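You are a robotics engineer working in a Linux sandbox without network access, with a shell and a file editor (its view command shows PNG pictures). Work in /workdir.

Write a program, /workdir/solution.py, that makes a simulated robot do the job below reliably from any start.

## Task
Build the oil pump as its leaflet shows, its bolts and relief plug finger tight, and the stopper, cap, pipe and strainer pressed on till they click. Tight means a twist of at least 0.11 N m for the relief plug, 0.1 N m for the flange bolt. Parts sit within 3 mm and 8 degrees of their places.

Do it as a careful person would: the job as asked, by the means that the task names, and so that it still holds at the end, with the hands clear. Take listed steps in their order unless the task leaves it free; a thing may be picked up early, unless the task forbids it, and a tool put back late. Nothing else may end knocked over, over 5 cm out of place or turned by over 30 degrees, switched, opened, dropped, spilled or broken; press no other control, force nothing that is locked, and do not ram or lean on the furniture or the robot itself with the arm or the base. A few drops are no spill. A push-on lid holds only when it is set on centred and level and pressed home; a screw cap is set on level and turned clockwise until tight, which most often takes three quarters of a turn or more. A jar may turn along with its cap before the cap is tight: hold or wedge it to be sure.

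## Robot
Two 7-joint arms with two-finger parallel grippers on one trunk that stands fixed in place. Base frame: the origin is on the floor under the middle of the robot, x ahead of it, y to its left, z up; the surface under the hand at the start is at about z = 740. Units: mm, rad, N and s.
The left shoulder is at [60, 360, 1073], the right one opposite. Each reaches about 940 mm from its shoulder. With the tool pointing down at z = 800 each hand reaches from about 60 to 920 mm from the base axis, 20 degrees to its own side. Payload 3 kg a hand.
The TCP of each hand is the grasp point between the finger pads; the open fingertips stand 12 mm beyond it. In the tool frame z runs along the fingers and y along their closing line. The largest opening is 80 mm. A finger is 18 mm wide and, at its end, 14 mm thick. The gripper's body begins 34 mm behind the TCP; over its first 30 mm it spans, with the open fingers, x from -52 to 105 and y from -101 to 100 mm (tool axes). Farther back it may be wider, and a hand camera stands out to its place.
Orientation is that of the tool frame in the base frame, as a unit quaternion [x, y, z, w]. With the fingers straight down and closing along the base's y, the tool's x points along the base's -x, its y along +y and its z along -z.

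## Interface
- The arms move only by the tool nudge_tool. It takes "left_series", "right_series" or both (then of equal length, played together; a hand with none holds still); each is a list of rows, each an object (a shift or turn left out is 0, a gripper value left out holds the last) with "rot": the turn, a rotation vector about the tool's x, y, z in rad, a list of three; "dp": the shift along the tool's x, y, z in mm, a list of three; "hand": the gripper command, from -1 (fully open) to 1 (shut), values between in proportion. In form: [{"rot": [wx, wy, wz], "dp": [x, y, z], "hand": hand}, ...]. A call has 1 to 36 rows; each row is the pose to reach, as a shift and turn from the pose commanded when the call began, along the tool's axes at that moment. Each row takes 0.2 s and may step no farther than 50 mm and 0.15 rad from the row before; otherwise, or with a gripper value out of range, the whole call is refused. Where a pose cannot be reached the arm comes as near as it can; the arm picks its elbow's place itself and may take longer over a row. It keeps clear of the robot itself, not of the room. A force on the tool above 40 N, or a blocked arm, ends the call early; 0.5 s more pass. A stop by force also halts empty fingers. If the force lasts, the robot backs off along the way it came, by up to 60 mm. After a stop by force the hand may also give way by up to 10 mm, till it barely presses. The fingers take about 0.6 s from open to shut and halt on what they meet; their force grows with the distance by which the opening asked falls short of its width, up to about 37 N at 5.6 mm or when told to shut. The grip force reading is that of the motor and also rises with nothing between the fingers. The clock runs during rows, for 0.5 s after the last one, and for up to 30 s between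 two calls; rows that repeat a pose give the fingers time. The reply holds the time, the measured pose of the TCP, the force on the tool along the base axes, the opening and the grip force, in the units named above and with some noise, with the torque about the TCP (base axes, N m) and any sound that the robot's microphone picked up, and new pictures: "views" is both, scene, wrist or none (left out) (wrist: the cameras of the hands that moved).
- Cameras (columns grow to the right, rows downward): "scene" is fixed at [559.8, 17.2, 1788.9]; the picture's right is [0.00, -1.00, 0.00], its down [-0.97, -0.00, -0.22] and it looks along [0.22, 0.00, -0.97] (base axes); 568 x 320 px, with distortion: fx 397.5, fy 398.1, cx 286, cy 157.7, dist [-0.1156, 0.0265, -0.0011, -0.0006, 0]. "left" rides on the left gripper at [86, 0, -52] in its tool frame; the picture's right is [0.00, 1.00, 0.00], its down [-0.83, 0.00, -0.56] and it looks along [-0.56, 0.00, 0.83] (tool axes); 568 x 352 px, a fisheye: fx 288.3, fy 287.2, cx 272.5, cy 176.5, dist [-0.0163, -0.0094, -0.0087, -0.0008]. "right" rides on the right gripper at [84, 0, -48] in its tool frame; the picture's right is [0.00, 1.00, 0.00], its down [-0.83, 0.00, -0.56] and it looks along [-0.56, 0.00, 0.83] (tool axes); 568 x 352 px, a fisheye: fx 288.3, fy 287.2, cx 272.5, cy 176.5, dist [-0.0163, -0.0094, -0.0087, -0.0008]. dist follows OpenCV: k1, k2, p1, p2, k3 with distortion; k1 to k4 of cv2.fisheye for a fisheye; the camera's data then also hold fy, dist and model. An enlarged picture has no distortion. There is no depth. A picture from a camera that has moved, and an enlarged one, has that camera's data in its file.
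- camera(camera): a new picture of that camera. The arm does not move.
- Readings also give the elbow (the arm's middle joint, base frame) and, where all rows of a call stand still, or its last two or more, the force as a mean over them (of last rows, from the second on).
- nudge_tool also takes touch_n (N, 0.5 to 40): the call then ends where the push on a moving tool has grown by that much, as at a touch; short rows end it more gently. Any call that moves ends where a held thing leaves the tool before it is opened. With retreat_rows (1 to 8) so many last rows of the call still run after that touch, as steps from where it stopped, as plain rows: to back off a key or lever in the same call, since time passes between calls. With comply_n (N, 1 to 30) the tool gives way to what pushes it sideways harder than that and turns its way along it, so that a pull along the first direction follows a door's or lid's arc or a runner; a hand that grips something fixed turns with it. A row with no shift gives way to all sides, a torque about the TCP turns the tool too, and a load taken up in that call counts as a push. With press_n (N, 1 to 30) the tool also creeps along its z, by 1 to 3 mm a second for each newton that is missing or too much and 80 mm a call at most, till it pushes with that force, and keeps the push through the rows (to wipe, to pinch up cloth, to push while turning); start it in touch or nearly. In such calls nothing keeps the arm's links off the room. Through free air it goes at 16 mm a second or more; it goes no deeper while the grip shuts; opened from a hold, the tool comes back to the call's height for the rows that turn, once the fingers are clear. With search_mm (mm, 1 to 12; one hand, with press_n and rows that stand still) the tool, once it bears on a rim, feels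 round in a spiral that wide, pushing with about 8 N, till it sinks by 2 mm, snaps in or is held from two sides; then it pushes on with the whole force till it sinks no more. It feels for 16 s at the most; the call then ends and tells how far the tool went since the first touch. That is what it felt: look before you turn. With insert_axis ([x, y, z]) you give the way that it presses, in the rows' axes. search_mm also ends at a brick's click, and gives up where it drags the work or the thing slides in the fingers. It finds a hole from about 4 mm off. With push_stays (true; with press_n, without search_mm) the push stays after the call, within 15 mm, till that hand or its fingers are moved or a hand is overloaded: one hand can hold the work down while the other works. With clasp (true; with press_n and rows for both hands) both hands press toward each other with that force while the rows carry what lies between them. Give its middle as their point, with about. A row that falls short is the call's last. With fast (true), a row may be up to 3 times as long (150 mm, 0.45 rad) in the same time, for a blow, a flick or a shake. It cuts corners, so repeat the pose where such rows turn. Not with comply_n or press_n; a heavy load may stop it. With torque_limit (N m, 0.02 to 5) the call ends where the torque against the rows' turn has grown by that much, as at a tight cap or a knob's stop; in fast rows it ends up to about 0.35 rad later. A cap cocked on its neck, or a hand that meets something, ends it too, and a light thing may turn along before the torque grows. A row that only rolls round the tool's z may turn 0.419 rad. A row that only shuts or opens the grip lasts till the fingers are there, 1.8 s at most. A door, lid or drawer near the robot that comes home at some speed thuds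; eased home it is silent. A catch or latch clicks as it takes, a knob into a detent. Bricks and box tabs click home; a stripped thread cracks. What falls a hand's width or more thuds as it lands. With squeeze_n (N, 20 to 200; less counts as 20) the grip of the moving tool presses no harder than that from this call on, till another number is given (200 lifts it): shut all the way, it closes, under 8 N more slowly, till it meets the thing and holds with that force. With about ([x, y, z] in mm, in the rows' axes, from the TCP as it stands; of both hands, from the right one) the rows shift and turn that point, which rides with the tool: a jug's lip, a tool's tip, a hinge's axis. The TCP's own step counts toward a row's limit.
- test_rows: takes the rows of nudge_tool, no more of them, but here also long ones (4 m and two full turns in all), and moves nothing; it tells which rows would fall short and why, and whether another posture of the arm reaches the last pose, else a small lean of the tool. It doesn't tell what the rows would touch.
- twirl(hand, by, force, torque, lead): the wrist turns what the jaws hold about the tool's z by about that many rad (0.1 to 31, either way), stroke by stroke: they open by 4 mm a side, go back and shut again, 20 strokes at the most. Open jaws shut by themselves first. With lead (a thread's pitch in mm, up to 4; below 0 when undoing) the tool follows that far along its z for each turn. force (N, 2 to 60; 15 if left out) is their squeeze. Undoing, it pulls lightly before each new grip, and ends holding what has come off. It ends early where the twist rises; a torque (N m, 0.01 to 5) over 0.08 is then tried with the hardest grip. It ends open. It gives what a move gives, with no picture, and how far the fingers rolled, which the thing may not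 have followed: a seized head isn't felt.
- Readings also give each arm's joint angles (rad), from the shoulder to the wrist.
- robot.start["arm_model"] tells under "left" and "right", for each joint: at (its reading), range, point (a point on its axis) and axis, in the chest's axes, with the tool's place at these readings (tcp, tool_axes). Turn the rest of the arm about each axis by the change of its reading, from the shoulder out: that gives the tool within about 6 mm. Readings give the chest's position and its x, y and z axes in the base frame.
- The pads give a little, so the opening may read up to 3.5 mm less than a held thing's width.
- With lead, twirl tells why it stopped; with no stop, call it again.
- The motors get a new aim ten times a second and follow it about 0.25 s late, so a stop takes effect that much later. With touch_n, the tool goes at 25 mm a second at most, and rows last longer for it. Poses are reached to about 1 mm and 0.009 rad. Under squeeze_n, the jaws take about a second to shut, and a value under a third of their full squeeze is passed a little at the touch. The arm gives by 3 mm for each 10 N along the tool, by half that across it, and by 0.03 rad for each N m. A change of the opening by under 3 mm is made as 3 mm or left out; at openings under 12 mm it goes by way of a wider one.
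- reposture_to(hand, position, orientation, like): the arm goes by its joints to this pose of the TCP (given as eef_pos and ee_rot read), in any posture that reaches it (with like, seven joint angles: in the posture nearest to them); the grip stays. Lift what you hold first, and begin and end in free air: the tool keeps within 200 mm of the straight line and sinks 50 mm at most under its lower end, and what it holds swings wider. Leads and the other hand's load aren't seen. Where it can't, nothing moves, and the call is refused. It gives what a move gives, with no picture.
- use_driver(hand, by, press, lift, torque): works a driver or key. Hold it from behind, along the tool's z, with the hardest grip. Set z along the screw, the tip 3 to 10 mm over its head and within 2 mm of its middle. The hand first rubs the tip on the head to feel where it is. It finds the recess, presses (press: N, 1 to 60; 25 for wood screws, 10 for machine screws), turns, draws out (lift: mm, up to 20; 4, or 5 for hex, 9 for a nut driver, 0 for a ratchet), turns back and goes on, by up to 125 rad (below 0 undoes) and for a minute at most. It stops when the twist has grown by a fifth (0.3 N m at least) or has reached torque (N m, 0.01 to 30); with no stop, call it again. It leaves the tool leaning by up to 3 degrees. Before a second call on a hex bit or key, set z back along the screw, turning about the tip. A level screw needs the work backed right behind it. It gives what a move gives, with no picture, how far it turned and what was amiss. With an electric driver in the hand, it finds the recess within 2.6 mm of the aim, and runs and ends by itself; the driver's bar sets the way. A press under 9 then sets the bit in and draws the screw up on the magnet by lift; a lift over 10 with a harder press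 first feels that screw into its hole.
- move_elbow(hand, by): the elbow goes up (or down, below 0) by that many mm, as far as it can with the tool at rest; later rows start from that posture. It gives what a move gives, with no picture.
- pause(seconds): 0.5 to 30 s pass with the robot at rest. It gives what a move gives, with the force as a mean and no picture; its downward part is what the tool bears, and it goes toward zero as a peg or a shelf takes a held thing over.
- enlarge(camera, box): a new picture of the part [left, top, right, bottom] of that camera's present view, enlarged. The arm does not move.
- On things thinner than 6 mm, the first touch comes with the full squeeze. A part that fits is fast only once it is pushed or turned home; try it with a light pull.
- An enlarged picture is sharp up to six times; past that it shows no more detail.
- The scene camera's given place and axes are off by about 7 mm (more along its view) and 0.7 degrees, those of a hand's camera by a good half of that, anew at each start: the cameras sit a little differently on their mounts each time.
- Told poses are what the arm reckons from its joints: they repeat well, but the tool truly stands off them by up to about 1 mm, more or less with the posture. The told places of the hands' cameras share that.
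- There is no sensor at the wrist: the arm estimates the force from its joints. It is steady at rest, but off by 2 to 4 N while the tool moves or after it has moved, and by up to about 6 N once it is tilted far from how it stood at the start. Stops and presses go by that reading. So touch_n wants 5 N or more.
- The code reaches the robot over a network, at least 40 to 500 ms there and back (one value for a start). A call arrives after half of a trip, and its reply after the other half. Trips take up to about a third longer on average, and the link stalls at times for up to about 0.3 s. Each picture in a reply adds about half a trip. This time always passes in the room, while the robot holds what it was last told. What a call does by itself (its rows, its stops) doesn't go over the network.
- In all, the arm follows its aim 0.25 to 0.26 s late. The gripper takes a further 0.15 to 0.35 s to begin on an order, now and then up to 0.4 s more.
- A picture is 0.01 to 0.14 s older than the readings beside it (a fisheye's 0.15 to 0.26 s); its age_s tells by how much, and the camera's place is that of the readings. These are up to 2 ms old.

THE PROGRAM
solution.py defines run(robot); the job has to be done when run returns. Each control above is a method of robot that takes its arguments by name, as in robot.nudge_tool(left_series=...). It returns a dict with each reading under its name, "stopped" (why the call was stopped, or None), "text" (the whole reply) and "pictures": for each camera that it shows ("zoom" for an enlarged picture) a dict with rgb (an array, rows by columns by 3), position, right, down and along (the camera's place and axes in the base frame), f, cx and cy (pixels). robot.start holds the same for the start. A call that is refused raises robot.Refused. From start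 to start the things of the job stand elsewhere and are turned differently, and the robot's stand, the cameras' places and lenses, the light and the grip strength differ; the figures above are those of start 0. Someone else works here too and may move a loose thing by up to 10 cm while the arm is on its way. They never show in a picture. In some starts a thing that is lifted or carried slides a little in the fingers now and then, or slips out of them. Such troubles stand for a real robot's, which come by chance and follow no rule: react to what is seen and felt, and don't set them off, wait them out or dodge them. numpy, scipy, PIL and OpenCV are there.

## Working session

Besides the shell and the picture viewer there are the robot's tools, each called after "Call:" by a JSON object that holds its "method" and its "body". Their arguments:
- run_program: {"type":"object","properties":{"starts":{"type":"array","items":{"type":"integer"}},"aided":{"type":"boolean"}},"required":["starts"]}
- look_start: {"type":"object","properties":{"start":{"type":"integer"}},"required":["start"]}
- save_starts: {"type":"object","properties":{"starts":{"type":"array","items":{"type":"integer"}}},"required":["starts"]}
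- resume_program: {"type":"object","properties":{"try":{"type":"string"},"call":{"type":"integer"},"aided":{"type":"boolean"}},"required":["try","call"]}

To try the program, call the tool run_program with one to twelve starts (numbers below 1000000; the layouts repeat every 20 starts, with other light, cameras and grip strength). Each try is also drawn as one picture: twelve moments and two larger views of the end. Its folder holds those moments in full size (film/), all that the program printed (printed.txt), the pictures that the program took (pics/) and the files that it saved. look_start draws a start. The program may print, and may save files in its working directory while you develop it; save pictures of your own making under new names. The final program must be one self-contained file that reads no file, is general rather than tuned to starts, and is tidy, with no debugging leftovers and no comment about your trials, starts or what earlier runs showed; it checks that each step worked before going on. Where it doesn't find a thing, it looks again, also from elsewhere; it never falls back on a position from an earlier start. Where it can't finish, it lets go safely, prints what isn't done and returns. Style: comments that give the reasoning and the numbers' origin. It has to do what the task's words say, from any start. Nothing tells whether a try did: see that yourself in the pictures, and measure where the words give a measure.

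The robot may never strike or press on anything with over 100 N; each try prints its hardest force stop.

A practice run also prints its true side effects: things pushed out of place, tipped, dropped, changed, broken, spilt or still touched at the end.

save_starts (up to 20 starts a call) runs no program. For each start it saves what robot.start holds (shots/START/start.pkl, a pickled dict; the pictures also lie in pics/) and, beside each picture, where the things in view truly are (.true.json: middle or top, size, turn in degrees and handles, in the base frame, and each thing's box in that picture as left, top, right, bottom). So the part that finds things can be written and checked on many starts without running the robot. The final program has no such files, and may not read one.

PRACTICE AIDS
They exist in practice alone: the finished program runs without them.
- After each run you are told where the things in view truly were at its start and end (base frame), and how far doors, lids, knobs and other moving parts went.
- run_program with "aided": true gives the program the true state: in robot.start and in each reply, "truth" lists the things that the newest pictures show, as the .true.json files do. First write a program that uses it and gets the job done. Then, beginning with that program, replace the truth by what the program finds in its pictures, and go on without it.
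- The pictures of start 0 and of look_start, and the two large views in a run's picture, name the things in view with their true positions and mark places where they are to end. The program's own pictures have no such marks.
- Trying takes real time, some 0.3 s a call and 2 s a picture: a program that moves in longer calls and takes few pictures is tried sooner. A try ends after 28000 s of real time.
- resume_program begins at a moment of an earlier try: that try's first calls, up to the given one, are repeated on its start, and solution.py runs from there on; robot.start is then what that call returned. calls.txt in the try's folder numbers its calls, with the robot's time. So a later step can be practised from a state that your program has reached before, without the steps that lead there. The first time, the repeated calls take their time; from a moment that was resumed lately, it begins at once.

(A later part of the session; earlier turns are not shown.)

```bash
cd /workdir && sed -n 1,260p dev/src/h_job.py
```

```text
# ------------------------------------------------------------------ planning a grip

@dataclass
class Pinch:
    point: np.ndarray       # the point of the part that comes midway between the pads
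    depth: float            # how far the fingertips reach under it
    width: float
    yaws: np.ndarray
    seats: bool = False     # whether the part can be set in from there
    cost: float = 0.0


@dataclass
class Grip:
    arm: Arm
    pinch: Pinch
    at: np.ndarray
    yaw: float
    tilt: float

    def held(self, pose):
        return pose.seen_from(Pose(self.at, attitude(self.yaw, self.tilt)))


def every(step):
    return np.arange(-360, 361, step)


def pinches(part):
    """The ways to pinch the part as it is."""
    pose, shape = part.pose, part.shape
    if shape is GASKET:
        # Its lobes leave no room beside the shafts: take it across its waist, from cusp (13.3) to edge (51.4),
        # set back by 0.6 so that the slanting inner finger passes midway between the shafts.
        waist = [Pinch(pose.of((x, -0.6 * side, 0)), part.bite, part.width, pose.yaw + 90 * side + every(360), True)
                 for x in (-32.35, 32.35) for side in (-1, 1) if pose.lean < 1.5]
        # Flat on the mat or askew, it is taken between a lobe and an end, to be put back on its rails.
        slant = np.radians(pose.lean)
        return waist + [Pinch(pose.of((0, y, 0)), 5 + 12 * np.sin(slant), 21.4 * np.cos(slant), pose.yaw + every(180))
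                        for y in (-48.8, 48.8)]
    if shape is COVER:      # by the ends of its boss, or across it
        return [Pinch(pose.at, part.bite, part.width, pose.yaw + every(180), pose.lean < 10),
                Pinch(pose.at, part.bite, 24, pose.yaw + 90 + every(180))]
    if pose.lean < 10:
        return [Pinch(pose.at, part.bite, part.width, pose.yaw + every(60 if part.pitch else 10), True)]
    # A slanting finger spans 15 mm along the part: it has to miss flanges and teeth, and be near a long part's middle.
    down = {PLUG: -3, BOLT: -3, SHORT_GEAR: 4, LONG_GEAR: 30, PIPE: 25, STRAINER: 3}.get(shape, 0)
    yaws = pose.leans_to + every(180 if pose.lean < 170 else 20)
    ways = [Pinch(pose.of((0, 0, -down)), 7, part.width, yaws, True),
            Pinch(pose.of((0, 0, 1 - shape.length)), 7, 2 * shape.profile[-2, 0], yaws, cost=10)]
    # In a tight corner any grab round its middle will do; the pads turn it into line.
    for turn in range(0, 180, 30):
        closing = heading(pose.leans_to + turn + 90)
        across = (pose.of(shape.skin) - part.middle(pose)) @ closing
        if np.ptp(across) < 70:
            point = part.middle(pose) + closing * (across.max() + across.min()) / 2
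            ways.append(Pinch(point, 7, np.ptp(across), pose.leans_to + turn + every(180), cost=40 if turn else 20))
    return ways


def grips(arm, part, relief):
    """The best grips of one hand for each pinch and tilt, as (cost, grip)."""
    tilts = (0, 4, 8, 12, 15, 18, 22) if part.pose.lean < 10 or part.flat else (-50, -45, -35, -25, -12, 0, 12)
    for pinch, tilt, aside in product(pinches(part), tilts, (0, -6, 6)):
        options = []
        for yaw in pinch.yaws:
            at = pinch.point + aside * heading(yaw) + UP * (finger_drop(tilt) - pinch.depth)
            cost, shy = strain(arm, relief, at, yaw, tilt, int(pinch.width) + 8)
            if np.isfinite(cost) and pinch.depth - shy > (2.5 if pinch.seats else min(2.5, part.shape.length / 2)):
                shy = min(shy, pinch.depth - 2.5)       # for the thin gasket the fingertips go right down to the mat
                grip = Grip(arm, replace(pinch, depth=pinch.depth - shy), at + UP * shy, yaw, tilt)
                options.append((cost + pinch.cost + 4 * shy + 5 * abs(aside), grip))
        yield from sorted(options, key=lambda option: option[0])[:3 if aside == 0 else 1]


def seatings(part, grip, relief, phase):
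    """The ways to hold the part upright at its seat from this grip, as (cost, (top, yaw, tilt)).
    phase is the yaw that the part needs there."""
    held, period = grip.held(part.pose), part.shape.period
    tilt = np.degrees(np.arctan2(-held.axes[0, 2], -held.axes[2, 2]))
    # The plug is given its first turn from this grip, which would sweep a slanting hand into the pump.
    if not grip.pinch.seats or not -25 < tilt < (25 if part.shape is PLUG else 46):
        return
    yaws = every(10)
    if period and not part.pitch:
        yaws = every(period) + phase - Pose(held.at, attitude(0, tilt) @ held.axes).yaw
    top = vec(*part.seat[:2], part.rest)
    for yaw in yaws:
        cost, shy = strain(grip.arm, relief, top - attitude(yaw, tilt) @ held.at, yaw, tilt, int(grip.pinch.width) + 6)
        if np.isfinite(cost) and part.rest + shy <= part.sure:
            yield cost + 2 * shy + 0.03 * abs(yaw - grip.yaw), (top + UP * shy, yaw, tilt)


def layings(part, grip, relief):
    """The ways to lay the part down from this grip, as (cost, (top, yaw, tilt), the pose in which it comes to rest).
    A plate goes back to its place in the kit.  The rest goes to the free mat round the pump, as it is or tipped
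    upwards, and best with its top towards the robot, where the hand has room to slant down to it."""
    arm, shape, held = grip.arm, part.shape, grip.held(part.pose)
    if part.flat and part.home:
        places, floor, tilts = [part.home.at], part.floor, [grip.tilt]
        yaws = grip.yaw + wrap(part.home.yaw - part.pose.yaw, shape.period) + every(360)
    else:
        places, floor = [vec(-125, y, 0) for y in (-130, -60, 10, 110)] + [vec(-10, -200, 0), vec(-20, 117, 0)], MAT
        tilts, yaws = [grip.tilt] + [20, 27] * bool(grip.tilt < -20), grip.yaw + every(30)
    for spot, yaw, tilt in product(places, yaws, tilts):
        if not arm.reaches(spot, yaw, tilt, 0):
            continue
        laid = resting(shape, spot, attitude(yaw, tilt) @ held.axes, floor + 0.5)
        cost, shy = strain(arm, relief, laid.at - attitude(yaw, tilt) @ held.at, yaw, tilt, int(grip.pinch.width) + 8)
        if np.isfinite(cost) and shy < 8 and relief.rise(laid.of(shape.skin), 10) < 0:
            lean = min([0, *shape.leans()], key=lambda angle: abs(angle - laid.lean))
            towards = 30 * round(laid.leans_to / 30) * bool(lean)
            cost += 4 * shy + 0.03 * abs(yaw - grip.yaw) + abs(lean - laid.lean) + 0.2 * bool(lean) * (180 - abs(towards))
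            outcome = part.home if part.flat else resting(shape, spot, about_z(towards) @ about_y(lean), floor)
            yield cost, (laid.at + UP * shy, yaw, tilt), outcome


# ------------------------------------------------------------------ the job

class Job(Bench):
    def __init__(self, robot):
        super().__init__(robot)
        self.holding = None     # the part in a hand, with its grip and its pose in the tool's axes

    def options(self, part, relief):
        """The grips on the part as (cost, grip), and the ways to set it in from them as (cost, grip, goal)."""
        picks = [pick for arm in self.arms for pick in grips(arm, part, relief)]
        # The gears mesh when they are turned from the leaflet's phase by opposite angles.
        phase = -self.parts[0].pose.yaw if part.shape is LONG_GEAR else 0.0
        return picks, [(cost + more, grip, goal) for cost, grip in picks for more, goal in seatings(part, grip, relief, phase)]

    def plan(self, part):
        """The best grip, its goal (top, yaw, tilt) and whether that is the seat; if not, it is a handier place."""
        relief = self.relief(without=part)
        picks, direct = self.options(part, relief)
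        if direct:
            return *cheapest(direct)[1:], True
        # What counts is whether it can be set in from the new place, or else at least be tipped up from there.
        by_tilt = {(grip.arm, grip.tilt): (cost, grip) for cost, grip in sorted(picks, key=lambda pick: -pick[0])}
        ways = [(cost + more, grip, *way) for cost, grip in by_tilt.values() for more, *way in layings(part, grip, relief)]
        choice, outlook = (np.inf,), {}
        for cost, grip, goal, outcome in sorted(ways, key=lambda way: way[0]):
            key = tuple(np.round(outcome.of(UP), 1))
            if cost < choice[0] and key not in outlook and len(outlook) < 60:
                picks, direct = self.options(replace(part, pose=outcome), relief)
                outlook[key] = 0 if direct else 150 if any(g.tilt < -40 for _, g in picks) else 300
            choice = cheapest([choice, (cost + outlook.get(key, np.inf), grip, goal)])
        if np.isinf(choice[0]):
            raise Trouble(f"the {part.name} lies where no hand can take it")
        return *choice[1:], False

    def take(self, part, grip):
        """Measures the part from afar and from just above it, then picks it up."""
        arm, pinch, shape, planned = grip.arm, grip.pinch, part.shape, part.pose
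        depth, free = part.depth(planned), (0, 1, 5) if shape.period or planned.lean > 10 else (0, 1)

        def glance(pose):
            lying = planned.lean > 30
            view = arm.zoom(part.middle(pose) if lying else pose.at - 5 * UP, max(shape.radius, lying * shape.length / 2) + 18)
            share, pose = best(fit([view], shape, pose.shifted(d * heading(grip.yaw)), free, depth) for d in (-3, 0, 3))
            DEBUG("  glance", share, pose.at - planned.at)
            if share < 0.3:
                raise Trouble(f"the {part.name} has been moved", planned.at)
            return view, pose

        def aim(pose):
            turn = Rotation.from_matrix(pose.axes @ planned.axes.T).as_rotvec(degrees=True)[2]
            return vec(*pose.at[:2], planned.at[2]) + about_z(turn) @ (grip.at - planned.at), grip.yaw + turn

        self.travel(arm, grip.at + 80 * UP, grip.yaw, grip.tilt, gap=min(80, pinch.width + 32))
        far, seen = glance(planned)
        at, yaw = aim(seen)
        arm.go(at + UP * (pinch.depth + 6 + (planned.lean > 10) * shape.radius), yaw, grip.tilt, gap=pinch.width + 9, step=25)
        near, _ = glance(seen)
        share, both = fit([far, near], shape, seen, (2, *free), depth)
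        seen = both if abs(both.at[2] - seen.at[2]) < 1.6 else seen
        at, yaw = aim(seen)
        DEBUG("  both", share, both.at - planned.at, yaw - grip.yaw, TRUTH(arm, part, seen))
        self.lower(arm, at, yaw, grip.tilt)
        if arm.at[2] > at[2] + pinch.depth - 1:
            arm.go(at + 50 * UP, step=15)
            raise Trouble(f"the fingers met something at the {part.name}", planned.at)
        arm.trim(vec(*at[:2], max(at[2], arm.at[2] - 1)), yaw, grip.tilt, 0.8)
        arm.grip(0, squeeze_n=20 if shape in (GASKET, SPRING) else 200)       # those two would buckle
        held = seen.seen_from(arm.tool)
        held.at[1] -= arm.tool.local(seen.of(planned.local(pinch.point)))[1]    # the pads centre it
        if not pinch.seats:
            pinch.width = min(pinch.width, arm.gap + 2)     # it may have turned between the pads
        grip.at, grip.yaw, part.pose, self.holding = arm.at, yaw, None, (part, grip, held)
        DEBUG("  grip", arm.at - at, arm.gap, arm.force)
        arm.move(arm.at + 20 * UP, step=10)
        self.check_grip()

    def lower(self, arm, at, yaw, tilt):
        """Goes down to at, or until something is touched.  The force reading jumps by several N in free
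        air too, so a stop well short is tried again more firmly."""
        for touch in (8, 14):
            stopped = arm.move(at, yaw, tilt, step=4, touch_n=touch)
            DEBUG("  lower", touch, bool(stopped), arm.at - at, arm.force, arm.gap)
            if not stopped or arm.at[2] < at[2] + 1.5 or arm.gap < 2:
                return

    def check_grip(self):
        part, grip, held = self.holding
        if grip.arm.gap < max(grip.pinch.width - 5, 2):       # the pads give by up to 3.5 mm
            self.holding = None
            raise Trouble(f"the {part.name} slipped out of the fingers", grip.arm.tool.of(held.at))

    def carry(self, top, yaw, tilt):
        """Brings the held part over a place.  It goes round the front of the pump rather than across it."""
        part, grip, held = self.holding
        arm, start = grip.arm, grip.arm.at
        across = start[1] * top[1] < 0 and abs(start[1]) > 100 and abs(top[1]) > 30
        via = [(-95, 80 * np.sign(start[1])), (-95, top[1])] if across else []
        at = top - attitude(yaw, tilt) @ held.at
        try:
            self.travel(arm, at, yaw, tilt, load=held.of(part.shape.skin), via=via)
        finally:
            self.check_grip()
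        arm.trim(vec(*at[:2], arm.at[2]), yaw, tilt)
        self.check_grip()

    def let_go(self):
        part, grip, held = self.holding
        arm = grip.arm
        pose, self.holding = arm.tool.carry(held), None
        arm.grip(grip.pinch.width + 7)
        arm.move(arm.at + UP * (pose.of(part.shape.skin)[:, 2].max() - arm.at[2] + finger_drop(arm.tilt) + 14), step=12)
        return pose

    def put_down(self, top, yaw, tilt):
        """Sets the held part down anywhere but in its seat.  Gives where."""
        _, grip, held = self.holding
        self.carry(top, yaw, tilt)
        self.lower(grip.arm, top - attitude(yaw, tilt) @ held.at, yaw, tilt)
        return self.let_go().at

    def put_back(self):
        _, grip, held = self.holding
        return self.put_down(Pose(grip.at, attitude(grip.yaw, grip.tilt)).of(held.at), grip.yaw, grip.tilt)

    def allow_for_slide(self):
        """A part may have slid down between the pads on the way: a picture tells by how much."""
        part, grip, held = self.holding
        shape, pose = part.shape, grip.arm.tool.carry(held)
        view = grip.arm.zoom(pose.at - UP * min(shape.length, 50) / 2, max(shape.radius, min(shape.length, 50) / 2) + 14)
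        share, seen = best(fit([view], shape, pose.shifted(-dz * UP), (2,)) for dz in (0, 2, 4, 6))
        DEBUG("  in hand", share, seen.at[2] - pose.at[2], grip.arm.gap, TRUTH(grip.arm, part, pose))
        if share > 0.35 and seen.at[2] < pose.at[2] - 1.2:
            held.at = grip.arm.tool.local(seen.at)

    def set_in(self, top, yaw, tilt):
        """Lowers the held part into or onto its seat, far enough to be let go."""
        part, grip, held = self.holding
        arm = grip.arm

        def level():
            return arm.tool.of(held.at)[2]

        for _ in range(2):
```

```bash
cd /workdir && sed -n 261,500p dev/src/h_job.py
```

```text
            self.carry(top, yaw, tilt)
            at = top - attitude(yaw, tilt) @ held.at - UP * (top[2] == part.rest)
            self.allow_for_slide()
            self.lower(arm, at, yaw, tilt)
            self.check_grip()
            if level() > part.sure and part.shape is not GASKET:
                # It stands on the rim: feel round for the hole.
                arm.send([{}] * 4, press_n=10, search_mm=3, insert_axis=(-UP @ arm.tool.axes).tolist())
                DEBUG("  searched", level(), (arm.at - at)[:2], arm.force, TAIL(arm))
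                self.check_grip()
            if part.joint == "tight" and level() < part.sure:
                arm.push(22, down_to=at[2])
            DEBUG("  set in", level(), (arm.at - at)[:2], arm.force, arm.gap)
            if level() < part.sure + 0.5:
                return
            arm.move(arm.at + 12 * UP, step=6)
            self.check_grip()
        raise Trouble(f"the {part.name} won't go in")

    def bring(self, part):
        """Takes a loose part and enters it in its seat."""
        for arm in self.arms:
            arm.clicked = False
        grip, (top, yaw, tilt), seating = self.plan(part)
        DEBUG(part.name, "plan", 0, grip.arm.side, grip.yaw, grip.tilt, grip.at - grip.pinch.point, grip.pinch.depth, grip.pinch.width, seating, top, yaw, tilt)
        self.take(part, grip)
        arm, held = grip.arm, self.holding[2]
        if not seating:
            raise Trouble(f"the {part.name} had to be laid down for a better grip", self.put_down(top, yaw, tilt))
        self.set_in(top, yaw, tilt)
        if part.shape is PLUG:      # it only stands in the mouth until its thread has caught
            place = arm.tool.of(held.at)
            arm.follow([np.r_[place - attitude(y, tilt) @ held.at, y, tilt] for y in yaw - np.arange(8, 49, 8)],
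                       torque_limit=0.5)
        self.let_go()
        if not self.inspect(part, arm):
            raise Trouble(f"the {part.name} isn't in its seat", vec(*part.seat))

    def inspect(self, part, arm=None):
        """Looks whether the part is in its seat, through that arm's camera as it stands, else from a better place."""
        seat = vec(*part.seat)
        part.pose = None
        if part.hidden:
            part.pose = Pose(seat) if self.shows_in_tower(part) else None
        else:
            half = max(30, part.shape.radius + 12)
            part.pose = ((arm and self.gauge(part, arm.zoom(seat, half)))
                         or self.gauge(part, *self.close_views(seat + UP * (part.rest - seat[2]), half, 1)))
        part.entered = part.pose is not None
        return part.entered

    def gauge(self, part, view):
        """The pose of the part on its seat's axis, if the view shows it there and entered."""
        shape, depth = part.shape, min(part.height, part.seat[2])
        spin = (5,) if shape.period else ()
        tip = (3, 4) if shape is GASKET else ()
        guesses = [Pose(vec(*part.seat[:2], z), about_z(yaw)) for z in np.arange(part.seat[2], part.sure + 2, 2)
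                   for yaw in (np.arange(0, shape.period, 15) if shape.period and shape.radius < 30 else [0])]
        share, pose = best(fit([view], shape, guess, (2, *spin, *tip), depth) for guess in guesses)
        closer, _ = fit([view], shape, pose, (0, 1, 2, *spin), depth, reaches=(1.2, 0.7, 0.4))     # it has some play
        DEBUG("  gauge", part.name, share, closer, pose.at[2], wrap(pose.yaw, shape.period or 360), pose.lean, TRUTH(self.arms[0], part, pose))
        return pose if (share > 0.35 or closer > 0.5) and part.in_seat(pose) else None

    def shows_in_tower(self, part):
        """Looks straight down the tower's bore for the part's colour."""
        relief, seat = self.relief(), vec(*part.seat)
        options = [(strain(arm, relief, at, yaw, -15, 80)[0], arm, at, yaw)
                   for arm in self.arms for yaw in range(-180, 181, 20)
                   for at in [vec(*TOWER, 160) - attitude(yaw, -15) @ arm.mount.at]]
        _, arm, at, yaw = min(options, key=lambda option: option[0] + 0.1 * apart(option[1].at, seat))
        self.travel(arm, at, yaw, -15, gap=80)
        view = arm.zoom(seat, 16)
        share = colour_share(view.sample(view.pixels(seat + ring(5, 0)[None, :, :3])), part.shape.colour).mean()
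        DEBUG("  in tower", part.name, share, view.sample(view.pixels(seat + ring(5, 0)[None, :, :3])).mean((0, 1)))
        return share > 0.25

    def press_home(self, part):
        """Presses on the part's top with the shut fingertips: in the grip it would slide from about 20 N on."""
        relief, seat = self.relief(without=part), vec(*part.seat)

        def pressing(yaw, tilt, top):       # a tilted fingertip touches with its edge
            return top - attitude(yaw, tilt) @ (8.5 * (tilt > 0), 0, 12)

        options = [(cost + tilt + 50 * shy + 0.03 * abs(yaw - arm.yaw) + 0.03 * apart(arm.at, seat), arm, yaw, tilt)
                   for arm, yaw, tilt in product(self.arms, range(-180, 181, 10), range(0, 22, 3))
                   for cost, shy in [strain(arm, relief, pressing(yaw, tilt, seat + UP), yaw, tilt, 0)]]
        _, arm, yaw, tilt = cheapest(options)
        DEBUG("  press", arm.side, yaw, tilt, part.pose.at[2])
        for force in (32, 45):
            touch = pressing(yaw, tilt, part.pose.at)
            self.travel(arm, touch + 14 * UP, yaw, tilt, gap=0)
            arm.grip(0)
            arm.trim(touch + 1.5 * UP, yaw, tilt)
            arm.push(force, down_to=pressing(yaw, tilt, seat)[2] - 4)
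            DEBUG("  pressed", arm.at - pressing(yaw, tilt, seat), arm.force, arm.clicked)
            arm.go(touch + 30 * UP, step=10)
            if not self.inspect(part, arm):
                raise Trouble(f"the {part.name} isn't in its seat", seat)
            if arm.clicked if part.joint == "snap" else part.pose.at[2] < seat[2] + 0.8:
                return
        if part.pose.at[2] > seat[2] + (0.5 if part.joint == "snap" else 2):
            raise Trouble(f"the {part.name} doesn't go home")

    def tighten(self, part):
        """Runs a plug or bolt down in strokes of the wrist, with a look at its head before each.  It is tight
        when it is down on its seat and its corners prise the fingers apart instead of following them:
        that takes the grip (27 N or more) times the length of a flat (7.5 mm or more), so 0.2 N m."""
        seat = vec(*part.seat)
        arm, lean = self.wrist_for(part)
        bearing, bite = arm.bearing(seat), 7 - lean / 8
        to_grip = -UP * bite / 2 - attitude(bearing, lean)[:, 2] * (12 - bite / 2)
        latest = bearing + (90 if arm.outward > 0 else 180)     # any farther back, the elbow would swing
        self.travel(arm, part.pose.at + to_grip + 16 * UP, bearing, lean, gap=part.width + 5)
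        DEBUG("  tighten", arm.side, lean)
        left_at, stopped, prised = part.pose.yaw, None, False
        for _ in range(22):
            head = self.read_head(arm, part, latest)
            lagged = abs(wrap(head.yaw - left_at, 60)) > 7
            final = (stopped or lagged) and head.at[2] < seat[2] + part.pitch
            first = bearing + 45 if final else latest
            arm.roll(first - (first - head.yaw) % 60)           # the pads have to meet two flats
            at = head.at + to_grip
            arm.shift(at - arm.at, 2)
            if apart(arm.at, at) > 0.6:
                arm.shift(0.7 * (at - arm.at))
            arm.grip(0, squeeze_n=200)
            DEBUG("  shut", final, arm.at - at, arm.gap, arm.yaw, arm.force)
            if final:
                stopped, prised = None, self.snug(arm)
            else:       # 210 degrees is no multiple of 60, so a head that stays behind shows it
                stopped = arm.roll(arm.yaw - 210, sink=part.pitch * 210 / 360, torque_limit=0.3)
            left_at = arm.yaw
            DEBUG("  stroke", arm.yaw, arm.gap, arm.force, arm.reply[arm.side + "_torque"], arm.reply[arm.side + "_joint angles"][6], bool(stopped), TAIL(arm))
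            arm.grip(part.width + 5)        # any wider, a finger's crank would graze the long shaft
            arm.shift(at + 16 * UP - arm.at, 2)
            if prised:
                break
        arm.roll(bearing)
        DEBUG("  end", self.read_head(arm, part, bearing + 30).yaw)
        if not prised:
            raise Trouble(f"the {part.name} doesn't come down tight")

    def wrist_for(self, part):
        """The arm to turn a head with, and its lean: one bolt is out of reach for an upright tool,
        and a hand that leans the wrong way would sweep into the long shaft."""
        relief, seat, options = self.relief(without=part), vec(*part.seat), []
        for arm, lean in product(self.arms, range(16)):
            bearing = arm.bearing(seat)
            axes = attitude(bearing, lean)
            if arm.reaches(seat - 6 * axes[:, 2], bearing, lean, 6):
                rise = max(relief.rise(Pose(seat - 6 * axes[:, 2], axes @ about_z(roll)).of(hand_points(13)), 0)
                           for roll in range(0, 360, 15))
                options.append((lean + 3 * max(0, rise + 1) + 0.01 * apart(arm.shoulder, seat), arm, lean))
        if not options:
            raise Trouble(f"no hand reaches the {part.name}")
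        return cheapest(options)[1:]

    def read_head(self, arm, part, latest):
        """Measures a head from just above it; a shaft may hide it from one side."""
        for back in (30, 90, 150):
            arm.roll(latest - back)
            head = self.gauge(part, arm.zoom(vec(*part.seat), 30))
            if head:
                part.pose = head
                return head
        raise Trouble(f"the {part.name} isn't in its seat", vec(*part.seat))

    def snug(self, arm):
        """Turns on in steps so small that the pads never slip over the corners, which could drag the head back.
        Gives whether the fingers were prised apart: on a bolt 0.9 mm mean a lag of 13 degrees."""
        shut = arm.gap
        for _ in range(6):
            arm.roll(arm.yaw - 12)
            DEBUG("    snug", arm.yaw, arm.gap, arm.reply[arm.side + "_torque"], TAIL(arm))
            if arm.gap > shut + 0.9:
                return True
        return False

    def retrieve(self, part, near):
        """Finds out where the part is after something has gone wrong."""
        if self.holding:
            near = self.put_back()
        elif near is None:
            near = part.pose.at if part.pose else vec(*part.seat)
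        part.pose, part.entered = None, False
        self.follow_pump()
        if not (apart(near, part.seat) < 30 and self.inspect(part)):
            part.pose = self.find(part, near)
            part.entered = part.pose is not None and part.in_seat(part.pose)

    def mount(self, part):
        """Puts one part in for good, fetching it anew whenever something goes wrong."""
        trouble = None if part.pose else Trouble(f"the {part.name} isn't in the kit")
        for _ in range(10):
            try:
                if trouble:
                    self.retrieve(part, trouble.near)
                    if not part.pose:
                        break
                if not part.entered:
                    self.bring(part)
                if part.joint == "thread":
                    self.tighten(part)
                elif part.joint == "tight" or part.joint == "snap" and not any(arm.clicked for arm in self.arms):
                    self.press_home(part)
                return
            except Trouble as caught:
                trouble = caught
                print(f"Trying again: {trouble}.")
                DEBUG("LOST", str(trouble), trouble.near)
        raise trouble if part.pose else Trouble(f"the {part.name} is nowhere to be seen")

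    def clear_hands(self):
        """Puts back what is still held, or else sets it down where it is, and takes both hands away."""
        with suppress(Trouble):
            if self.holding:
                self.put_back()
        if self.holding:
            arm = self.holding[1].arm
            arm.move(vec(*arm.at[:2], MAT), step=10, touch_n=10)
            self.let_go()
        for arm in self.arms:
            try:
                arm.park()
            except Trouble as trouble:
                print(f"While clearing the hands: {trouble}.")


def run(robot):
    job, done = Job(robot), 0
    try:
        job.survey()
        for part in job.parts:
            job.mount(part)
            done += 1
        print("The pump is built.")
    except (Trouble, robot.Refused) as trouble:
        print(f"Stopped: {trouble}.  Not done: {', '.join(part.name for part in job.parts[done:])}.")
    job.clear_hands()
```

```bash
cd /workdir && cat dev/dbg.py dev/r_all.py dev/r_22.py dev/ed.py dev/build.sh dev/t16.py; cat dev/mock.py
```

```text
# ---- development only
import pickle, time, os, traceback
np.set_printoptions(precision=1, suppress=True, linewidth=200)
_out = open("out.txt", "w") if os.path.exists("solution.py") and os.getcwd() != "/workdir" else None
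_calls = [0]; _t0 = time.time(); _spy = [None]
def DEBUG(*a):
    print(f"[{_calls[0]} {time.time()-_t0:.0f}s]", *[round(float(x), 2) if isinstance(x, (float, np.floating)) else x for x in a], file=_out, flush=True)
def TAIL(arm):
    t = arm.reply["text"].split("chest axes")[1].partition("\n")[2].strip()
    return re.sub(r"stops so far.*|; the commanded pose.*|\(\w+ hand\)", "", t).replace("\n", " ").strip()[:300]
def TRUTH(arm, part, pose):
    w = part.name.replace("flange ", "").replace("relief ", "").split()[0]
    c = arm.frame.of(part.middle(pose))
    ts = [t for t in (_spy[0].truth() if _spy[0] else []) if w in t["name"] and not (w == "plug" and "plunger" in t["name"])]
    if not ts: return ""
    t = min(ts, key=lambda t: np.linalg.norm(t["centre"] - c))
    return f"T{np.array(t['centre']) - c} {t['tilt']} {t['yaw']}"
class Spy:
    def __init__(self, robot):
        self.r = robot; self.start = robot.start; self.Refused = robot.Refused; self.log = open("texts.txt", "w")
        self.last = None; _spy[0] = self
    def truth(self):
        t = self.last
        return (t.get("things", []) if isinstance(t, dict) else t) or []
    def __getattr__(self, name):
        def call(**k):
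            r = getattr(self.r, name)(**k); _calls[0] += 1
            if name in ("camera", "enlarge"): self.last = r.get("truth", self.last)
            self.log.write(f"=== {_calls[0]} {name} { {a: (len(b) if a.endswith('series') else b) for a, b in k.items()} }\n{r['text']}\n"); self.log.flush()
            return r
        return call
def _enc(v): return ("Pose", v.at, v.axes) if isinstance(v, Pose) else v
def _dec(v): return Pose(*v[1:]) if isinstance(v, tuple) and len(v) == 3 and isinstance(v[0], str) else v
def save_state(name, job):
    arms = [{k: _enc(v) for k, v in a.__dict__.items() if k not in ("robot", "reply")} for a in job.arms]
    pickle.dump((_calls[0], arms, [(_enc(p.pose), p.entered, _enc(p.home)) for p in job.parts], job.fixtures), open(f"state_{name}.pkl", "wb"))
    DEBUG("state", name)
def load_state(robot, path):
    job = Job.__new__(Job); job.parts = kit(); job.holding = None; job.arms = []
    _calls[0], arms, parts, job.fixtures = pickle.load(open(path, "rb"))
    for d in arms:
        a = Arm.__new__(Arm); a.__dict__.update({k: _dec(v) for k, v in d.items()}); a.robot = robot; a.settled = False
        if robot: a.read(robot.start)
        job.arms.append(a)
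    for p, (pose, entered, *home) in zip(job.parts, parts): p.pose, p.entered, p.home = _dec(pose), entered, _dec(home[0] if home else pose)
    return job
def start_no():
    return int(re.search(r"start(\d+)", os.getcwd()).group(1))
def inject(job, names, seed):
    """drops the named parts once, on the move, somewhere along their first carry"""
    rng = np.random.default_rng(seed); todo = set(names); send = Arm.send; carry = Job.carry; armed = [None]
    def my_carry(self, *a):
        n = self.holding[0].name
        if n in todo: todo.discard(n); armed[0] = n
        return carry(self, *a)
    def my_send(self, rows, **o):
        if armed[0] and job.holding and job.holding[1].arm is self and len(rows) > 6:
            k = int(rng.integers(2, len(rows) - 2)); n = armed[0]; armed[0] = None; total = len(rows)
            rows = [dict(r, **(grip_order(min(80, self.gap + 9)) if i >= k else {})) for i, r in enumerate(rows[:k + 3])]
            send(self, rows, **o)
            DEBUG("INJECT", n, k, total, self.at)
            send(self, [dict(dp=(UP * 25 @ self.tool.axes).tolist())]); send(self, [grip_order(0)] * 2)
            return dict(self.reply, stopped="injected")
        return send(self, rows, **o)
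    Arm.send = my_send; Job.carry = my_carry
def dev_run(robot, resume=None, first=0, last=19, skip=(), hook=None, go_on=False):
    robot = Spy(robot)
    job = load_state(robot, resume) if resume else Job(robot)
    try:
        if not resume:
            job.survey(); job.arms[0].settled = False; job.arms[0].settle(); save_state("0", job)
        if hook: hook(job)
        for k, part in enumerate(job.parts):
            if first <= k < last and k not in skip:
                try:
                    job.mount(part)
                except Exception as e:
                    DEBUG("FAILED", part.name, traceback.format_exc()[-700:]); print("FAILED", part.name, e)
                    if not go_on or k in (0, 1, 2, 3, 7, 8): break
                    job.clear_hands()
                job.arms[0].settled = False; job.arms[0].settle(); save_state(str(k + 1), job)
        DEBUG("END")
    except Exception as e:
        DEBUG("FAILED", traceback.format_exc()[-900:]); print("FAILED", e)
    job.clear_hands()
def run(robot): dev_run(robot)
def run(robot):
    n = start_no()
    if n < 64:
        return dev_run(robot, go_on=True)
    names = {64: ["short gear", "dowel 1", "relief plunger", "relief plug"],
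             65: ["long gear", "dowel 2", "relief spring", "gasket"],
             66: ["relief plug", "gasket", "cover", "flange bolt 3"],
             67: ["flange bolt 4", "stopper", "sprocket", "pipe"],
             68: ["flange bolt 1", "collar", "cap", "strainer"],
             69: ["cover", "flange bolt 2", "stopper", "collar", "pipe", "strainer"]}[n]
    def hook(job):
        Job.tighten = lambda self, part: None
        inject(job, names, n)
    dev_run(robot, skip=[k for k in (9, 10, 11, 12) if k != 9 + n % 4], hook=hook, go_on=True)
def sub(name, *pairs):
    import glob
    f = glob.glob(f'/workdir/dev/src/{name}*')[0]; t = open(f).read()
    for a, b in zip(pairs[::2], pairs[1::2]):
        assert t.count(a) == 1, (f, t.count(a), a[:80])
        t = t.replace(a, b)
    open(f, 'w').write(t)
def between(name, a, b, new):
    """replaces from the start of a up to the start of b (None: the end)"""
    import glob
    f = glob.glob(f'/workdir/dev/src/{name}*')[0]; t = open(f).read()
    assert t.count(a) == 1, (f, t.count(a), a)
    i = t.index(a); j = t.index(b, i + 1) if b else len(t)
    open(f, 'w').write(t[:i] + new + t[j:])
#!/bin/bash
# usage: build.sh [extra dev files]
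cd /workdir; cat dev/src/*.py dev/dbg.py "$@" > solution.py; cat dev/src/*.py dev/dbg.py > dev/sol.py; python3 -c "import ast;ast.parse(open('solution.py').read())"
"""random fallen poses through planner + kinematic mock"""
import sys,time; sys.path.insert(0,'/workdir/dev')
from mock import *
log=[]
sol.DEBUG=lambda *a:log.append(a) if len(a)>1 and isinstance(a[1],str) and a[1]=='plan' else None
seed=int(sys.argv[1]); rng=np.random.default_rng(seed); N=int(sys.argv[2])
for k in [int(x) for x in sys.argv[3:]]:
  for n in range(N):
    r,job=make(); part=job.parts[k]
    for p in job.parts[:k]: p.pose=Pose(vec(*p.seat)); p.entered=True
    relief=job.relief(without=part); sh=part.shape
    while True:
        u=rng.random(); spot=part.home.at*(1-u)+vec(*part.seat)*u+np.r_[rng.normal(0,35,2),0]
        if spot[0]>110: continue
        leans=sh.leans() or [0]
        lean=leans[rng.integers(len(leans))]
        axes=about_z(rng.uniform(0,360) if not part.flat else rng.normal(0,15))@about_y(lean)@about_z(0.75*(sh.period or 0)*(not part.flat))
        floor=relief.under(spot); pose=resting(sh,spot,axes,floor)
        u=relief.under(pose.of(sh.skin))
        if (abs(u-floor)<0.5).mean()>0.9 and relief.rise(pose.of(sh.skin),1)<0.5 and spot[0]<110: break
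    if sh.two_way and lean>80 and pose.axes[0,2]>0: pose=centred(sh,part.middle(pose),pose.axes*(1,-1,-1))
    part.pose=pose; out=f'{part.name:14} at {part.middle(pose).round().astype(int)} lean {lean:.0f} to {pose.leans_to:.0f}:'; t=time.time()
    for attempt in range(4):
        log.clear()
        try:
            let_go=job.let_go; where=[]
            def lg(): where.append(Job.let_go(job)); return where[-1]
            job.let_go=lg
            job.bring(part); a=log[0]; out+=f' SEATED({a[3][0]} {a[4]:.0f}/{a[5]} d{a[7]:.1f} -> {a[-2]:.0f}/{a[-1]:.0f})'; break
        except Trouble as e:
            if 'laid' not in str(e): out+=' FAIL '+str(e); break
            a=log[0]; w=where[-1]; out+=f' relay({a[3][0]} {a[4]:.0f}/{a[5]} d{a[7]:.1f} lean {w.lean:.0f} drop {w.of(sh.skin)[:,2].min()-MAT:.0f})'
            lean=min([0,*[l for l in sh.leans() if l<170]],key=lambda l:abs(l-w.lean))
            part.pose=part.home if part.flat else resting(sh,part.middle(w),about_z(w.leans_to)@about_y(lean),MAT); r.w=0
    print(out,[h[1:3] for h in r.hits][:3] or '',f'{time.time()-t:.0f}s',flush=True)
"""kinematic mock: catches python errors and hand/relief collisions"""
import sys; sys.path.insert(0,'/workdir/dev')
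import sol
from sol import *
import pickle
START=pickle.load(open('/workdir/shots/0/start.pkl','rb'))
PUMP=Pose(vec(780,50,802))
class Mock:
    class Refused(Exception): pass
    def __init__(s):
        s.start=START; s.st={}; s.job=None; s.n=0; s.t=0; s.hits=[]; s.active=None; s.minspare=1e9
        for side in('left','right'):
            s.st[side]=dict(p=np.array(START[side+'_eef_pos'],float),R=Rotation.from_quat(START[side+'_ee_rot']).as_matrix(),gap=80.,yaw=0.)
    def reply(s,stopped=None):
        r=dict(stopped=stopped,text='chest axes\n',pictures={})
        for a in s.job.arms:
            d=s.st[a.side]; b=a.bearing(PUMP.local(d['p']))
            r.update({a.side+'_eef_pos':d['p'],a.side+'_ee_rot':Rotation.from_matrix(d['R']).as_quat(),a.side+'_finger_gap':d['gap'],a.side+'_wrist_force':[0,0,0],a.side+'_torque':[0,0,0],
              a.side+'_joint angles':[0]*6+[np.radians(a.outward*(d['yaw']-b))]})
        return r
    def pause(s,seconds): s.t+=seconds; return s.reply()
    def nudge_tool(s,**k):
        side='left' if 'left_series' in k else 'right'; rows=k[side+'_series']; d=s.st[side]; s.n+=1; s.t+=0.2*len(rows)+0.6
        assert 1<=len(rows)<=36,len(rows)
        p0,R0=d['p'].copy(),d['R'].copy(); arm=s.job.arms[side=='right']
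        rel=s.job.relief(without=s.active)
        for row in rows:
            p=p0+R0@row.get('dp',[0,0,0]); R=R0@Rotation.from_rotvec(row.get('rot',[0,0,0])).as_matrix()
            rv=Rotation.from_matrix(d['R'].T@R).as_rotvec()
            assert np.linalg.norm(p-d['p'])<=50,(np.linalg.norm(p-d['p']))
            assert np.linalg.norm(rv)<=(0.419 if np.hypot(*rv[:2])<1e-6 else 0.15),rv
            d['yaw']+=wrap(np.degrees(np.arctan2(-R[0,1],R[1,1]))-d['yaw']); d['p'],d['R']=p,R
            if 'hand' in row:
                d['gap']=max((1-row['hand'])*40, s.width() )
            tool=Pose(p,R).seen_from(PUMP)
            rise=rel.rise(tool.of(hand_points(int(round(d['gap'])))),0)
            if rise>0.3: s.hits.append((s.n,'hand',round(float(rise),1),tool.at.round(),round(d['yaw'])))
            q7=arm.outward*(d['yaw']-arm.bearing(tool.at))
            if not -209<q7<119: s.hits.append((s.n,'q7',q7))
            v=tool.at-arm.wrist_back*tool.axes[:,2]-arm.shoulder; al=tool.axes[:,2]
            sp=arm.stretch-np.hypot(np.linalg.norm(np.cross(v,al))-arm.wrist_aside,v@al)
            if sp<3: s.hits.append((s.n,'reach',round(sp,1),tool.at.round(),round(d['yaw'])))
        return s.reply('torque' if 'torque_limit' in k else None)
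    def width(s): return s.w
def make():
    r=Mock(); r.w=0; job=Job(r); r.job=job
    for a in job.arms: a.rebase(PUMP)
    H=[(835,318),(835,240),(775,344),(720,344),(775,240),(775,292),(775,395),(695,-168),(835,-168),(720,240),(720,292),(668,240),(668,292),(720,395),(850,-272),(780,-295),(850,-326),(835,395),(690,-295)]
    for p,h in zip(job.parts,H): p.home=p.pose=Pose(vec(h[0]-780,h[1]-50,p.floor+p.height))
    job.fixtures.append(block((-145,88),(157,378),TRAY))
    job.fixtures+=[job.parts[7].pose.of(block((-34,34),(y-3,y+3),-2)) for y in (-38,38)]
    return r,job
sol.fit=lambda views,shape,pose,*a,**k:(0.9,pose)
sol.best=lambda g:(lambda l:l[len(l)//2] if len(l)==3 else l[0])(list(g))
sol.Arm.zoom=lambda self,*a:None
sol.Job.gauge=lambda self,part,view:Pose(vec(*part.seat))
_take=sol.Job.take
def take(self,part,grip): grip.arm.robot.w=grip.pinch.width; grip.arm.robot.active=part; _take(self,part,grip)
sol.Job.take=take
_press=sol.Job.press_home
def press(self,part): self.arms[0].robot.w=0; _press(self,part)
sol.Job.press_home=press
def push(self,force,down_to): self.clicked=True
sol.Arm.push=push
def snug(self,arm): arm.roll(arm.yaw-12); return True
sol.Job.snug=snug
class V:
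    def pixels(s,p): return p
    def sample(s,p): return np.zeros(p.shape)
sol.Arm.zoom=lambda self,*a:V()
sol.colour_share=lambda *a:np.ones(1)
if __name__=='__main__':
    keep=('plan','press','tighten')
    sol.DEBUG=lambda *a:print(*[round(float(x),1) if isinstance(x,float) else x for x in a]) if any(isinstance(x,str) and x.strip() in keep for x in a[:2]) else None
    r,job=make()
    for p in job.parts:
        job.mount(p); print('   ->',r.n,round(r.t),r.hits); r.hits=[]
    job.clear_hands(); print(r.hits)
```

```bash
cd /workdir && ls runs | tail -14; grep -n "in tower" runs/022_start*/out.txt | cut -c1-150; grep -n -B14 -A25 "in tower relief spring" runs/022_start65/out.txt | cut -c1-200 | tail -70; cat dev/eps.py
```

```text
021_start57
021_start58
022_start57
022_start59
022_start60
022_start61
022_start62
022_start63
022_start64
022_start65
022_start66
022_start67
022_start68
022_start69
runs/022_start57/out.txt:143:[244 689s]   in tower relief plunger 1.0 [65.3 49.   9.2]
runs/022_start57/out.txt:154:[268 750s]   in tower relief spring 0.78 [10.3 21.1 10.1]
runs/022_start59/out.txt:145:[245 777s]   in tower relief plunger 1.0 [80.1 57.9 11.8]
runs/022_start59/out.txt:156:[270 821s]   in tower relief spring 0.83 [ 6.4 23.9  8.4]
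runs/022_start60/out.txt:140:[244 637s]   in tower relief plunger 1.0 [70.7 48.4  7.7]
runs/022_start60/out.txt:151:[266 687s]   in tower relief spring 0.8 [10.1 29.9 12.6]
runs/022_start61/out.txt:144:[247 692s]   in tower relief plunger 1.0 [47.3 33.5  5.6]
runs/022_start61/out.txt:155:[270 744s]   in tower relief spring 0.76 [2.  5.7 2.5]
runs/022_start62/out.txt:174:[308 795s]   in tower relief plunger 1.0 [43.9 31.   5.1]
runs/022_start62/out.txt:185:[333 835s]   in tower relief spring 0.83 [2.5 9.6 4.4]
runs/022_start63/out.txt:144:[240 657s]   in tower relief plunger 1.0 [67.8 49.9  9.5]
runs/022_start63/out.txt:155:[264 713s]   in tower relief spring 0.93 [ 7.5 27.6 10.8]
runs/022_start64/out.txt:190:[370 1113s]   in tower relief plunger 1.0 [63.6 47.6  9.5]
runs/022_start64/out.txt:210:[429 1229s]   in tower relief spring 0.94 [ 7.3 23.6  8.9]
runs/022_start66/out.txt:144:[241 785s]   in tower relief plunger 1.0 [59.3 45.1  8.1]
runs/022_start66/out.txt:155:[264 832s]   in tower relief spring 0.77 [ 3.5 15.8  5.2]
runs/022_start67/out.txt:141:[243 800s]   in tower relief plunger 1.0 [69.2 50.8  9.9]
runs/022_start67/out.txt:161:[297 920s]   in tower relief spring 0.95 [ 60.8 145.   84.1]
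runs/022_start68/out.txt:159:[266 878s]   in tower relief plunger 1.0 [68.5 50.9 10.1]
runs/022_start68/out.txt:170:[290 931s]   in tower relief spring 0.84 [ 3.6 12.1  4.8]
runs/022_start69/out.txt:142:[240 668s]   in tower relief plunger 1.0 [73.9 52.4  9.1]
runs/022_start69/out.txt:153:[262 725s]   in tower relief spring 0.85 [ 6.  18.8  7.5]
"""find episodes with truth, from aided runs"""
import sys,re,glob,os; sys.path.insert(0,'/workdir/dev')
from ov import *
import sol
def nums(s): return [float(x) for x in re.findall(r'-?\d+\.?\d*(?:e[-+]\d+)?',s)]
def episodes(run):
    txt=open(f'/workdir/runs/{run}/texts.txt').read().split('=== ')[1:]
    kinds=[b.split()[1] for b in txt]
    lines=[(int(re.match(r'\[(\d+)',l).group(1)),l) for l in open(f'/workdir/runs/{run}/out.txt') if re.match(r'\[\d+ ',l)]
    names=[p.name for p in kit()]; state='0'; k=None; eps=[]; cur=None
    for c,l in lines:
        if '] state ' in l: state=l.split()[-1]
        m=re.search(r'\] (.*) plan 0',l)
        if m: k=names.index(m.group(1)); cur=None
        if 'LOST' in l: cur=dict(run=run,state=state,k=k,start=c,looks=[],close=[],truth=None,end=c); eps.append(cur)
        if 'examined' in l and cur is not None:
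            cur['end']=c
            head,_,t=l.partition(' T[')
            v=nums(head.split('examined')[1]); at=np.array(v[6:9]); lean,to=v[9:11]
            zs=[i+1 for i in range(c-1,c-9,-1) if kinds[i]=='enlarge'][:2][::-1]
            cur['close'].append((zs,np.array(v[1:4]),v[4],v[5]))
            if t:
                t=nums(t); shape=kit()[k].shape
                mid=at-about_z(to)@about_y(lean)@UP*shape.length/2
                if cur['truth'] is None or np.linalg.norm(t[:3])<cur['d']: cur['truth']=mid+t[:3]; cur['d']=np.linalg.norm(t[:3]); cur['tilt']=t[3]
    for e in eps:
        e['looks']=[i+1 for i in range(e['start'],e['end']) if kinds[i]=='camera' and all(x=='enlarge' for x in kinds[i+1:i+10])]
    return [e for e in eps if e['truth'] is not None]
def setup(e):
    job=load(e['run'],e['state']); part=job.parts[e['k']]; part.pose=None; part.entered=False
    return job,part
def tiles(e,job,call,T):
    wide=view(e['run'],call,job,T); arm=job.arms[side_of(e['run'],call)=='right']
    axes=wide.told.axes@arm.mount.axes.T; at=wide.told.at-axes@arm.mount.at
    yaw=np.degrees(np.arctan2(-axes[0,1],axes[1,1])); spot=at+55*heading(yaw)
    mids=[vec(*spot[:2],-25)+about_z(yaw)@(dx,dy,0) for dx in (-95,0,95) for dy in (-100,0,100)]
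    return [(wide,mids[4])]+[(view(e['run'],call+1+i,job,T),m) for i,m in enumerate(mids)]
def all_eps(pat='022_*'):
    return [e for d in sorted(glob.glob('/workdir/runs/'+pat)) for e in episodes(os.path.basename(d))]
if __name__=='__main__':
    for i,e in enumerate(all_eps()): print(i,e['run'],kit()[e['k']].name,e['truth'].round(0),e['tilt'],e['looks'],len(e['close']))
```

```bash
cd /workdir && sed -n 140,185p runs/022_start67/out.txt | cut -c1-220; cat dev/ov.py | head -40; cat dev/pics.py; python3 dev/pics.py 022_start67 3 1 297 243 && python3 dev/pics.py 022_start67 3 1 297 243
```

```text
[237 784s]   set in 29.72 [-0.2  0.1] [-0.7 -1.8  0.3] 12.5
[243 800s]   in tower relief plunger 1.0 [69.2 50.8  9.9]
[244 801s] state 5
[244 802s] relief spring plan 0 left -10.0 15 [0.  0.  5.9] 8.0 12 True [  0. -96.  31.] -30 15.0
[248 810s]   glance 0.74 [ 0.5 -0.2  0. ]
[251 814s]   glance 0.62 [-0.8 -0.1  0. ]
[251 814s]   both 0.71 [ 1.6 -0.4 -1.3] 0.0 T[-0.7  0.5  1.3] 0 -90.0
[252 815s]   lower 8 False [-0.5 -0.2 -0.3] [-2.4 -1.2  0.3] 21.1
[253 820s]   grip [-0.5  0.1 -0. ] 11.4 [-2.1 -1.6  0.5]
[255 827s] LOST the relief spring slipped out of the fingers [-88.2  87.1  11. ]
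[258 832s]   pump 0.76 [0.3 0.2 0. ] -0.0
[276 873s]   examined 0.63 [-41.6 115.  -44. ] 97.18 0.55 [-40.2 113.1 -47.9] 103.94 -22.42 True T[-1.5  0.9  1.6] 90 -108.0
[276 874s] relief spring plan 0 left -202.42 -35 [ 0.   0.  11.2] 3.79 12 True [  0.  -96.   33.6] -40 41.06
[279 880s]   glance 0.51 [ 2.9 -1.3  0. ]
[282 883s]   glance 0.39 [ 6.  -2.1  0. ]
[282 883s]   both 0.46 [ 2.4 -1.1 -3.3] 5.01 T[-4.7  1.3  1.6] 90 -108.0
[283 884s]   lower 8 False [-0.2 -0.3  0.1] [-2.1 -1.4 -0.6] 20.8
[284 887s]   grip [0.2 0.2 0.2] 11.2 [-2.1 -2.1 -1.5]
[290 901s]   in hand 0.4 -0.91 10.9 T[-0.6  0.6  5.2] 166 38.0
[291 905s]   lower 8 False [ 0.6 -0.1  2.9] [-2.6 -2.6  4.7] 10.9
[291 905s]   set in 36.57 [ 0.6 -0.1] [-2.6 -2.6  4.7] 10.9
[297 920s]   in tower relief spring 0.95 [ 60.8 145.   84.1]
[298 923s] state 6
[298 923s] relief plug plan 0 left 0.33 15 [0.  0.  4.4] 9.5 19 True [  0.  -96.   40.5] -30 15.0
[302 931s]   glance 0.91 [ 0.5 -0.   0. ]
[305 935s]   glance 0.78 [ 1.5 -0.1  0. ]
[305 935s]   both 0.89 [-0.  -0.1  0.6] -0.24 T[ 0.1  0.4 -0.1] 0 -90.0
[306 936s]   lower 8 False [-0.8  0.4  0.2] [-1.8 -1.9  0.2] 28.1
[308 939s]   grip [ 0.3 -0.3  0.1] 18.2 [-1.5 -1.5 -0.7]
[314 962s]   in hand 0.71 -0.14 18.2 T[-0.3 -0.1 -0. ] 0 -120.0
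[315 969s]   lower 8 True [ 0.1 -0.1 13.3] [-1.5 -2.1  1.7] 18.2
[316 976s]   lower 14 True [-0.4 -0.6 13. ] [-3.1  0.4  1.7] 18.2
[317 1032s]   searched 47.22 [-6.4  3.1] [-4.1 -1.1  1.4] stopped in row 4 : it sank and bears again, or is held from two sides
[317 1032s]   set in 47.22 [-6.4  3.1] [-4.1 -1.1  1.4] 18.2
[323 1056s]   in hand 0.78 0.21 18.2 T[-0.2 -0.5 -0.6] 0 -120.0
[324 1062s]   lower 8 True [ 0.1 -0.3 12.8] [-2.1 -0.9  2.1] 18.2
[325 1070s]   lower 14 True [-0.4  0.1 12.6] [-3.1  0.2  1.4] 18.2
[326 1098s]   searched 46.52 [-7.5  1.1] [-3.  -1.   0.4] stopped in row 4 : it sank and bears again, or is held from two sides
[326 1098s]   set in 46.52 [-7.5  1.1] [-3.  -1.   0.4] 18.2
[327 1102s] LOST the relief plug won't go in None
[330 1113s]   lower 8 False [ 0.5 -0.2 -0.1] [-1.6 -1.2  1. ] 18.2
[335 1123s]   pump 0.75 [0.4 0.1 0. ] 0.03
[354 1175s]   examined 0.65 [ -4.2 346.6 -18. ] 0.0 0.86 [ -4.2 344.3 -21.7] 0.0 71.0 True T[ 0.2 -0.1  0.2] 0 -90.0
[354 1176s] relief plug plan 0 left -0.06 15 [0.  0.  4.4] 9.5 19 True [  0.  -96.   40.5] -30 15.0
[357 1183s]   glance 0.92 [-0.1  0.   0. ]
[360 1186s]   glance 0.8 [-0.3 -0.1  0. ]
import sys,json; sys.path.insert(0,'/workdir/dev')
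from sol import *
import sol
from pics import table
from PIL import Image
def load(run,state='0'):
    return load_state(None,f'/workdir/runs/{run}/state_{state}.pkl')
def side_of(run,call):
    for l in open(f'/workdir/runs/{run}/texts.txt'):
        if l.startswith(f'=== {call} '): return 'left' if 'left' in l else 'right'
def view(run,call,job,T=None):
    T=T or table(run); c=max(x for x in T if x<=call); f=T[c]
    pic=json.load(open(f[:-4]+'.json')); pic['rgb']=np.array(Image.open(f).convert('RGB'))
    arm=job.arms[side_of(run,c)=='right']
    return View(pic,arm.fix,arm.frame)
def draw(v,shape,pose,depth=np.inf,size=560,crop=None):
    e=visible(v,shape,pose,depth); near=max(0.7,0.3*v.per_mm(pose.at)); seen,_,found=v.seek_edges(e,near+1); px=v.pixels(e[:,:3])
    ok=found&(np.linalg.norm(seen-px,axis=1)<near)
    im=np.uint8(v.rgb); lo=np.maximum(px.min(0)-12,0).astype(int); hi=(px.max(0)+12).astype(int); im=im[lo[1]:hi[1],lo[0]:hi[0]]
    s=size/max(im.shape[:2]); im=cv2.resize(im,None,fx=s,fy=s,interpolation=cv2.INTER_CUBIC)
    for p,o in zip(px,ok): cv2.circle(im,tuple(int(x) for x in (p-lo+0.5)*s),1,(0,255,0) if o else (255,0,0),-1)
    out=np.zeros((size,size,3),np.uint8); out[:im.shape[0],:im.shape[1]]=im[:size,:size]
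    return out
def save(ims,cols):
    ims=ims+[np.zeros_like(ims[0])]*(-len(ims)%cols)
    Image.fromarray(np.vstack([np.hstack(ims[i:i+cols]) for i in range(0,len(ims),cols)])).save('/workdir/m0.png')
def plan_view(v,x0,x1,y0,y1,z,s=3):
    x,y=np.meshgrid(np.arange(x1,x0,-1/s),np.arange(y1,y0,-1/s),indexing='ij')
    im=np.uint8(v.sample(v.pixels(np.stack([x,y,np.full(x.shape,z)],-1)),v.rgb)).copy()
    for gx in range(int(np.ceil(x0/20))*20,x1,20): cv2.putText(im,str(gx),(0,int((x1-gx)*s)),0,0.35,(255,0,255)); im[min(int((x1-gx)*s),len(im)-1),::6]=(255,0,255)
    for gy in range(int(np.ceil(y0/20))*20,y1,20): cv2.putText(im,str(gy),(int((y1-gy)*s),10),0,0.35,(255,0,255)); im[::6,min(int((y1-gy)*s),im.shape[1]-1)]=(255,0,255)
    return im
# usage: pics.py RUN cols scale call...   (montage of the pictures taken at/just before these calls; a-b = all between)
import sys,glob,os,re
from PIL import Image, ImageDraw
def table(run):
    run=glob.glob(f'/workdir/runs/{run}*')[0] if not os.path.isdir(run) else run
    calls=[int(l.split()[1]) for l in open(run+'/texts.txt') if re.match(r'=== \d+ (enlarge|camera)',l)]
    files=[f for f in sorted(glob.glob(run+'/pics/*.png'),key=lambda f:int(os.path.basename(f).split('_')[0])) if not os.path.basename(f).startswith('000')]
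    return dict(zip(calls,files[-len(calls):]))
if __name__=='__main__':
    T=table(sys.argv[1]); cols=int(sys.argv[2]); sc=float(sys.argv[3]); sel=[]
    for a in sys.argv[4:]:
        if '-' in a: lo,hi=map(int,a.split('-')); sel+=[c for c in T if lo<=c<=hi]
        else: sel.append(max(c for c in T if c<=int(a)))
    w=int(568*sc); W=Image.new('RGB',(w*min(cols,len(sel)),w*((len(sel)+cols-1)//cols)))
    for k,c in enumerate(sel):
        i=Image.open(T[c]).convert('RGB'); i=i.resize((int(i.width*sc),int(i.height*sc)),Image.LANCZOS)
        ImageDraw.Draw(i).text((3,3),str(c),fill=(255,0,255)); W.paste(i,(w*(k%cols),w*(k//cols)))
    W.save('/workdir/m0.png')
```

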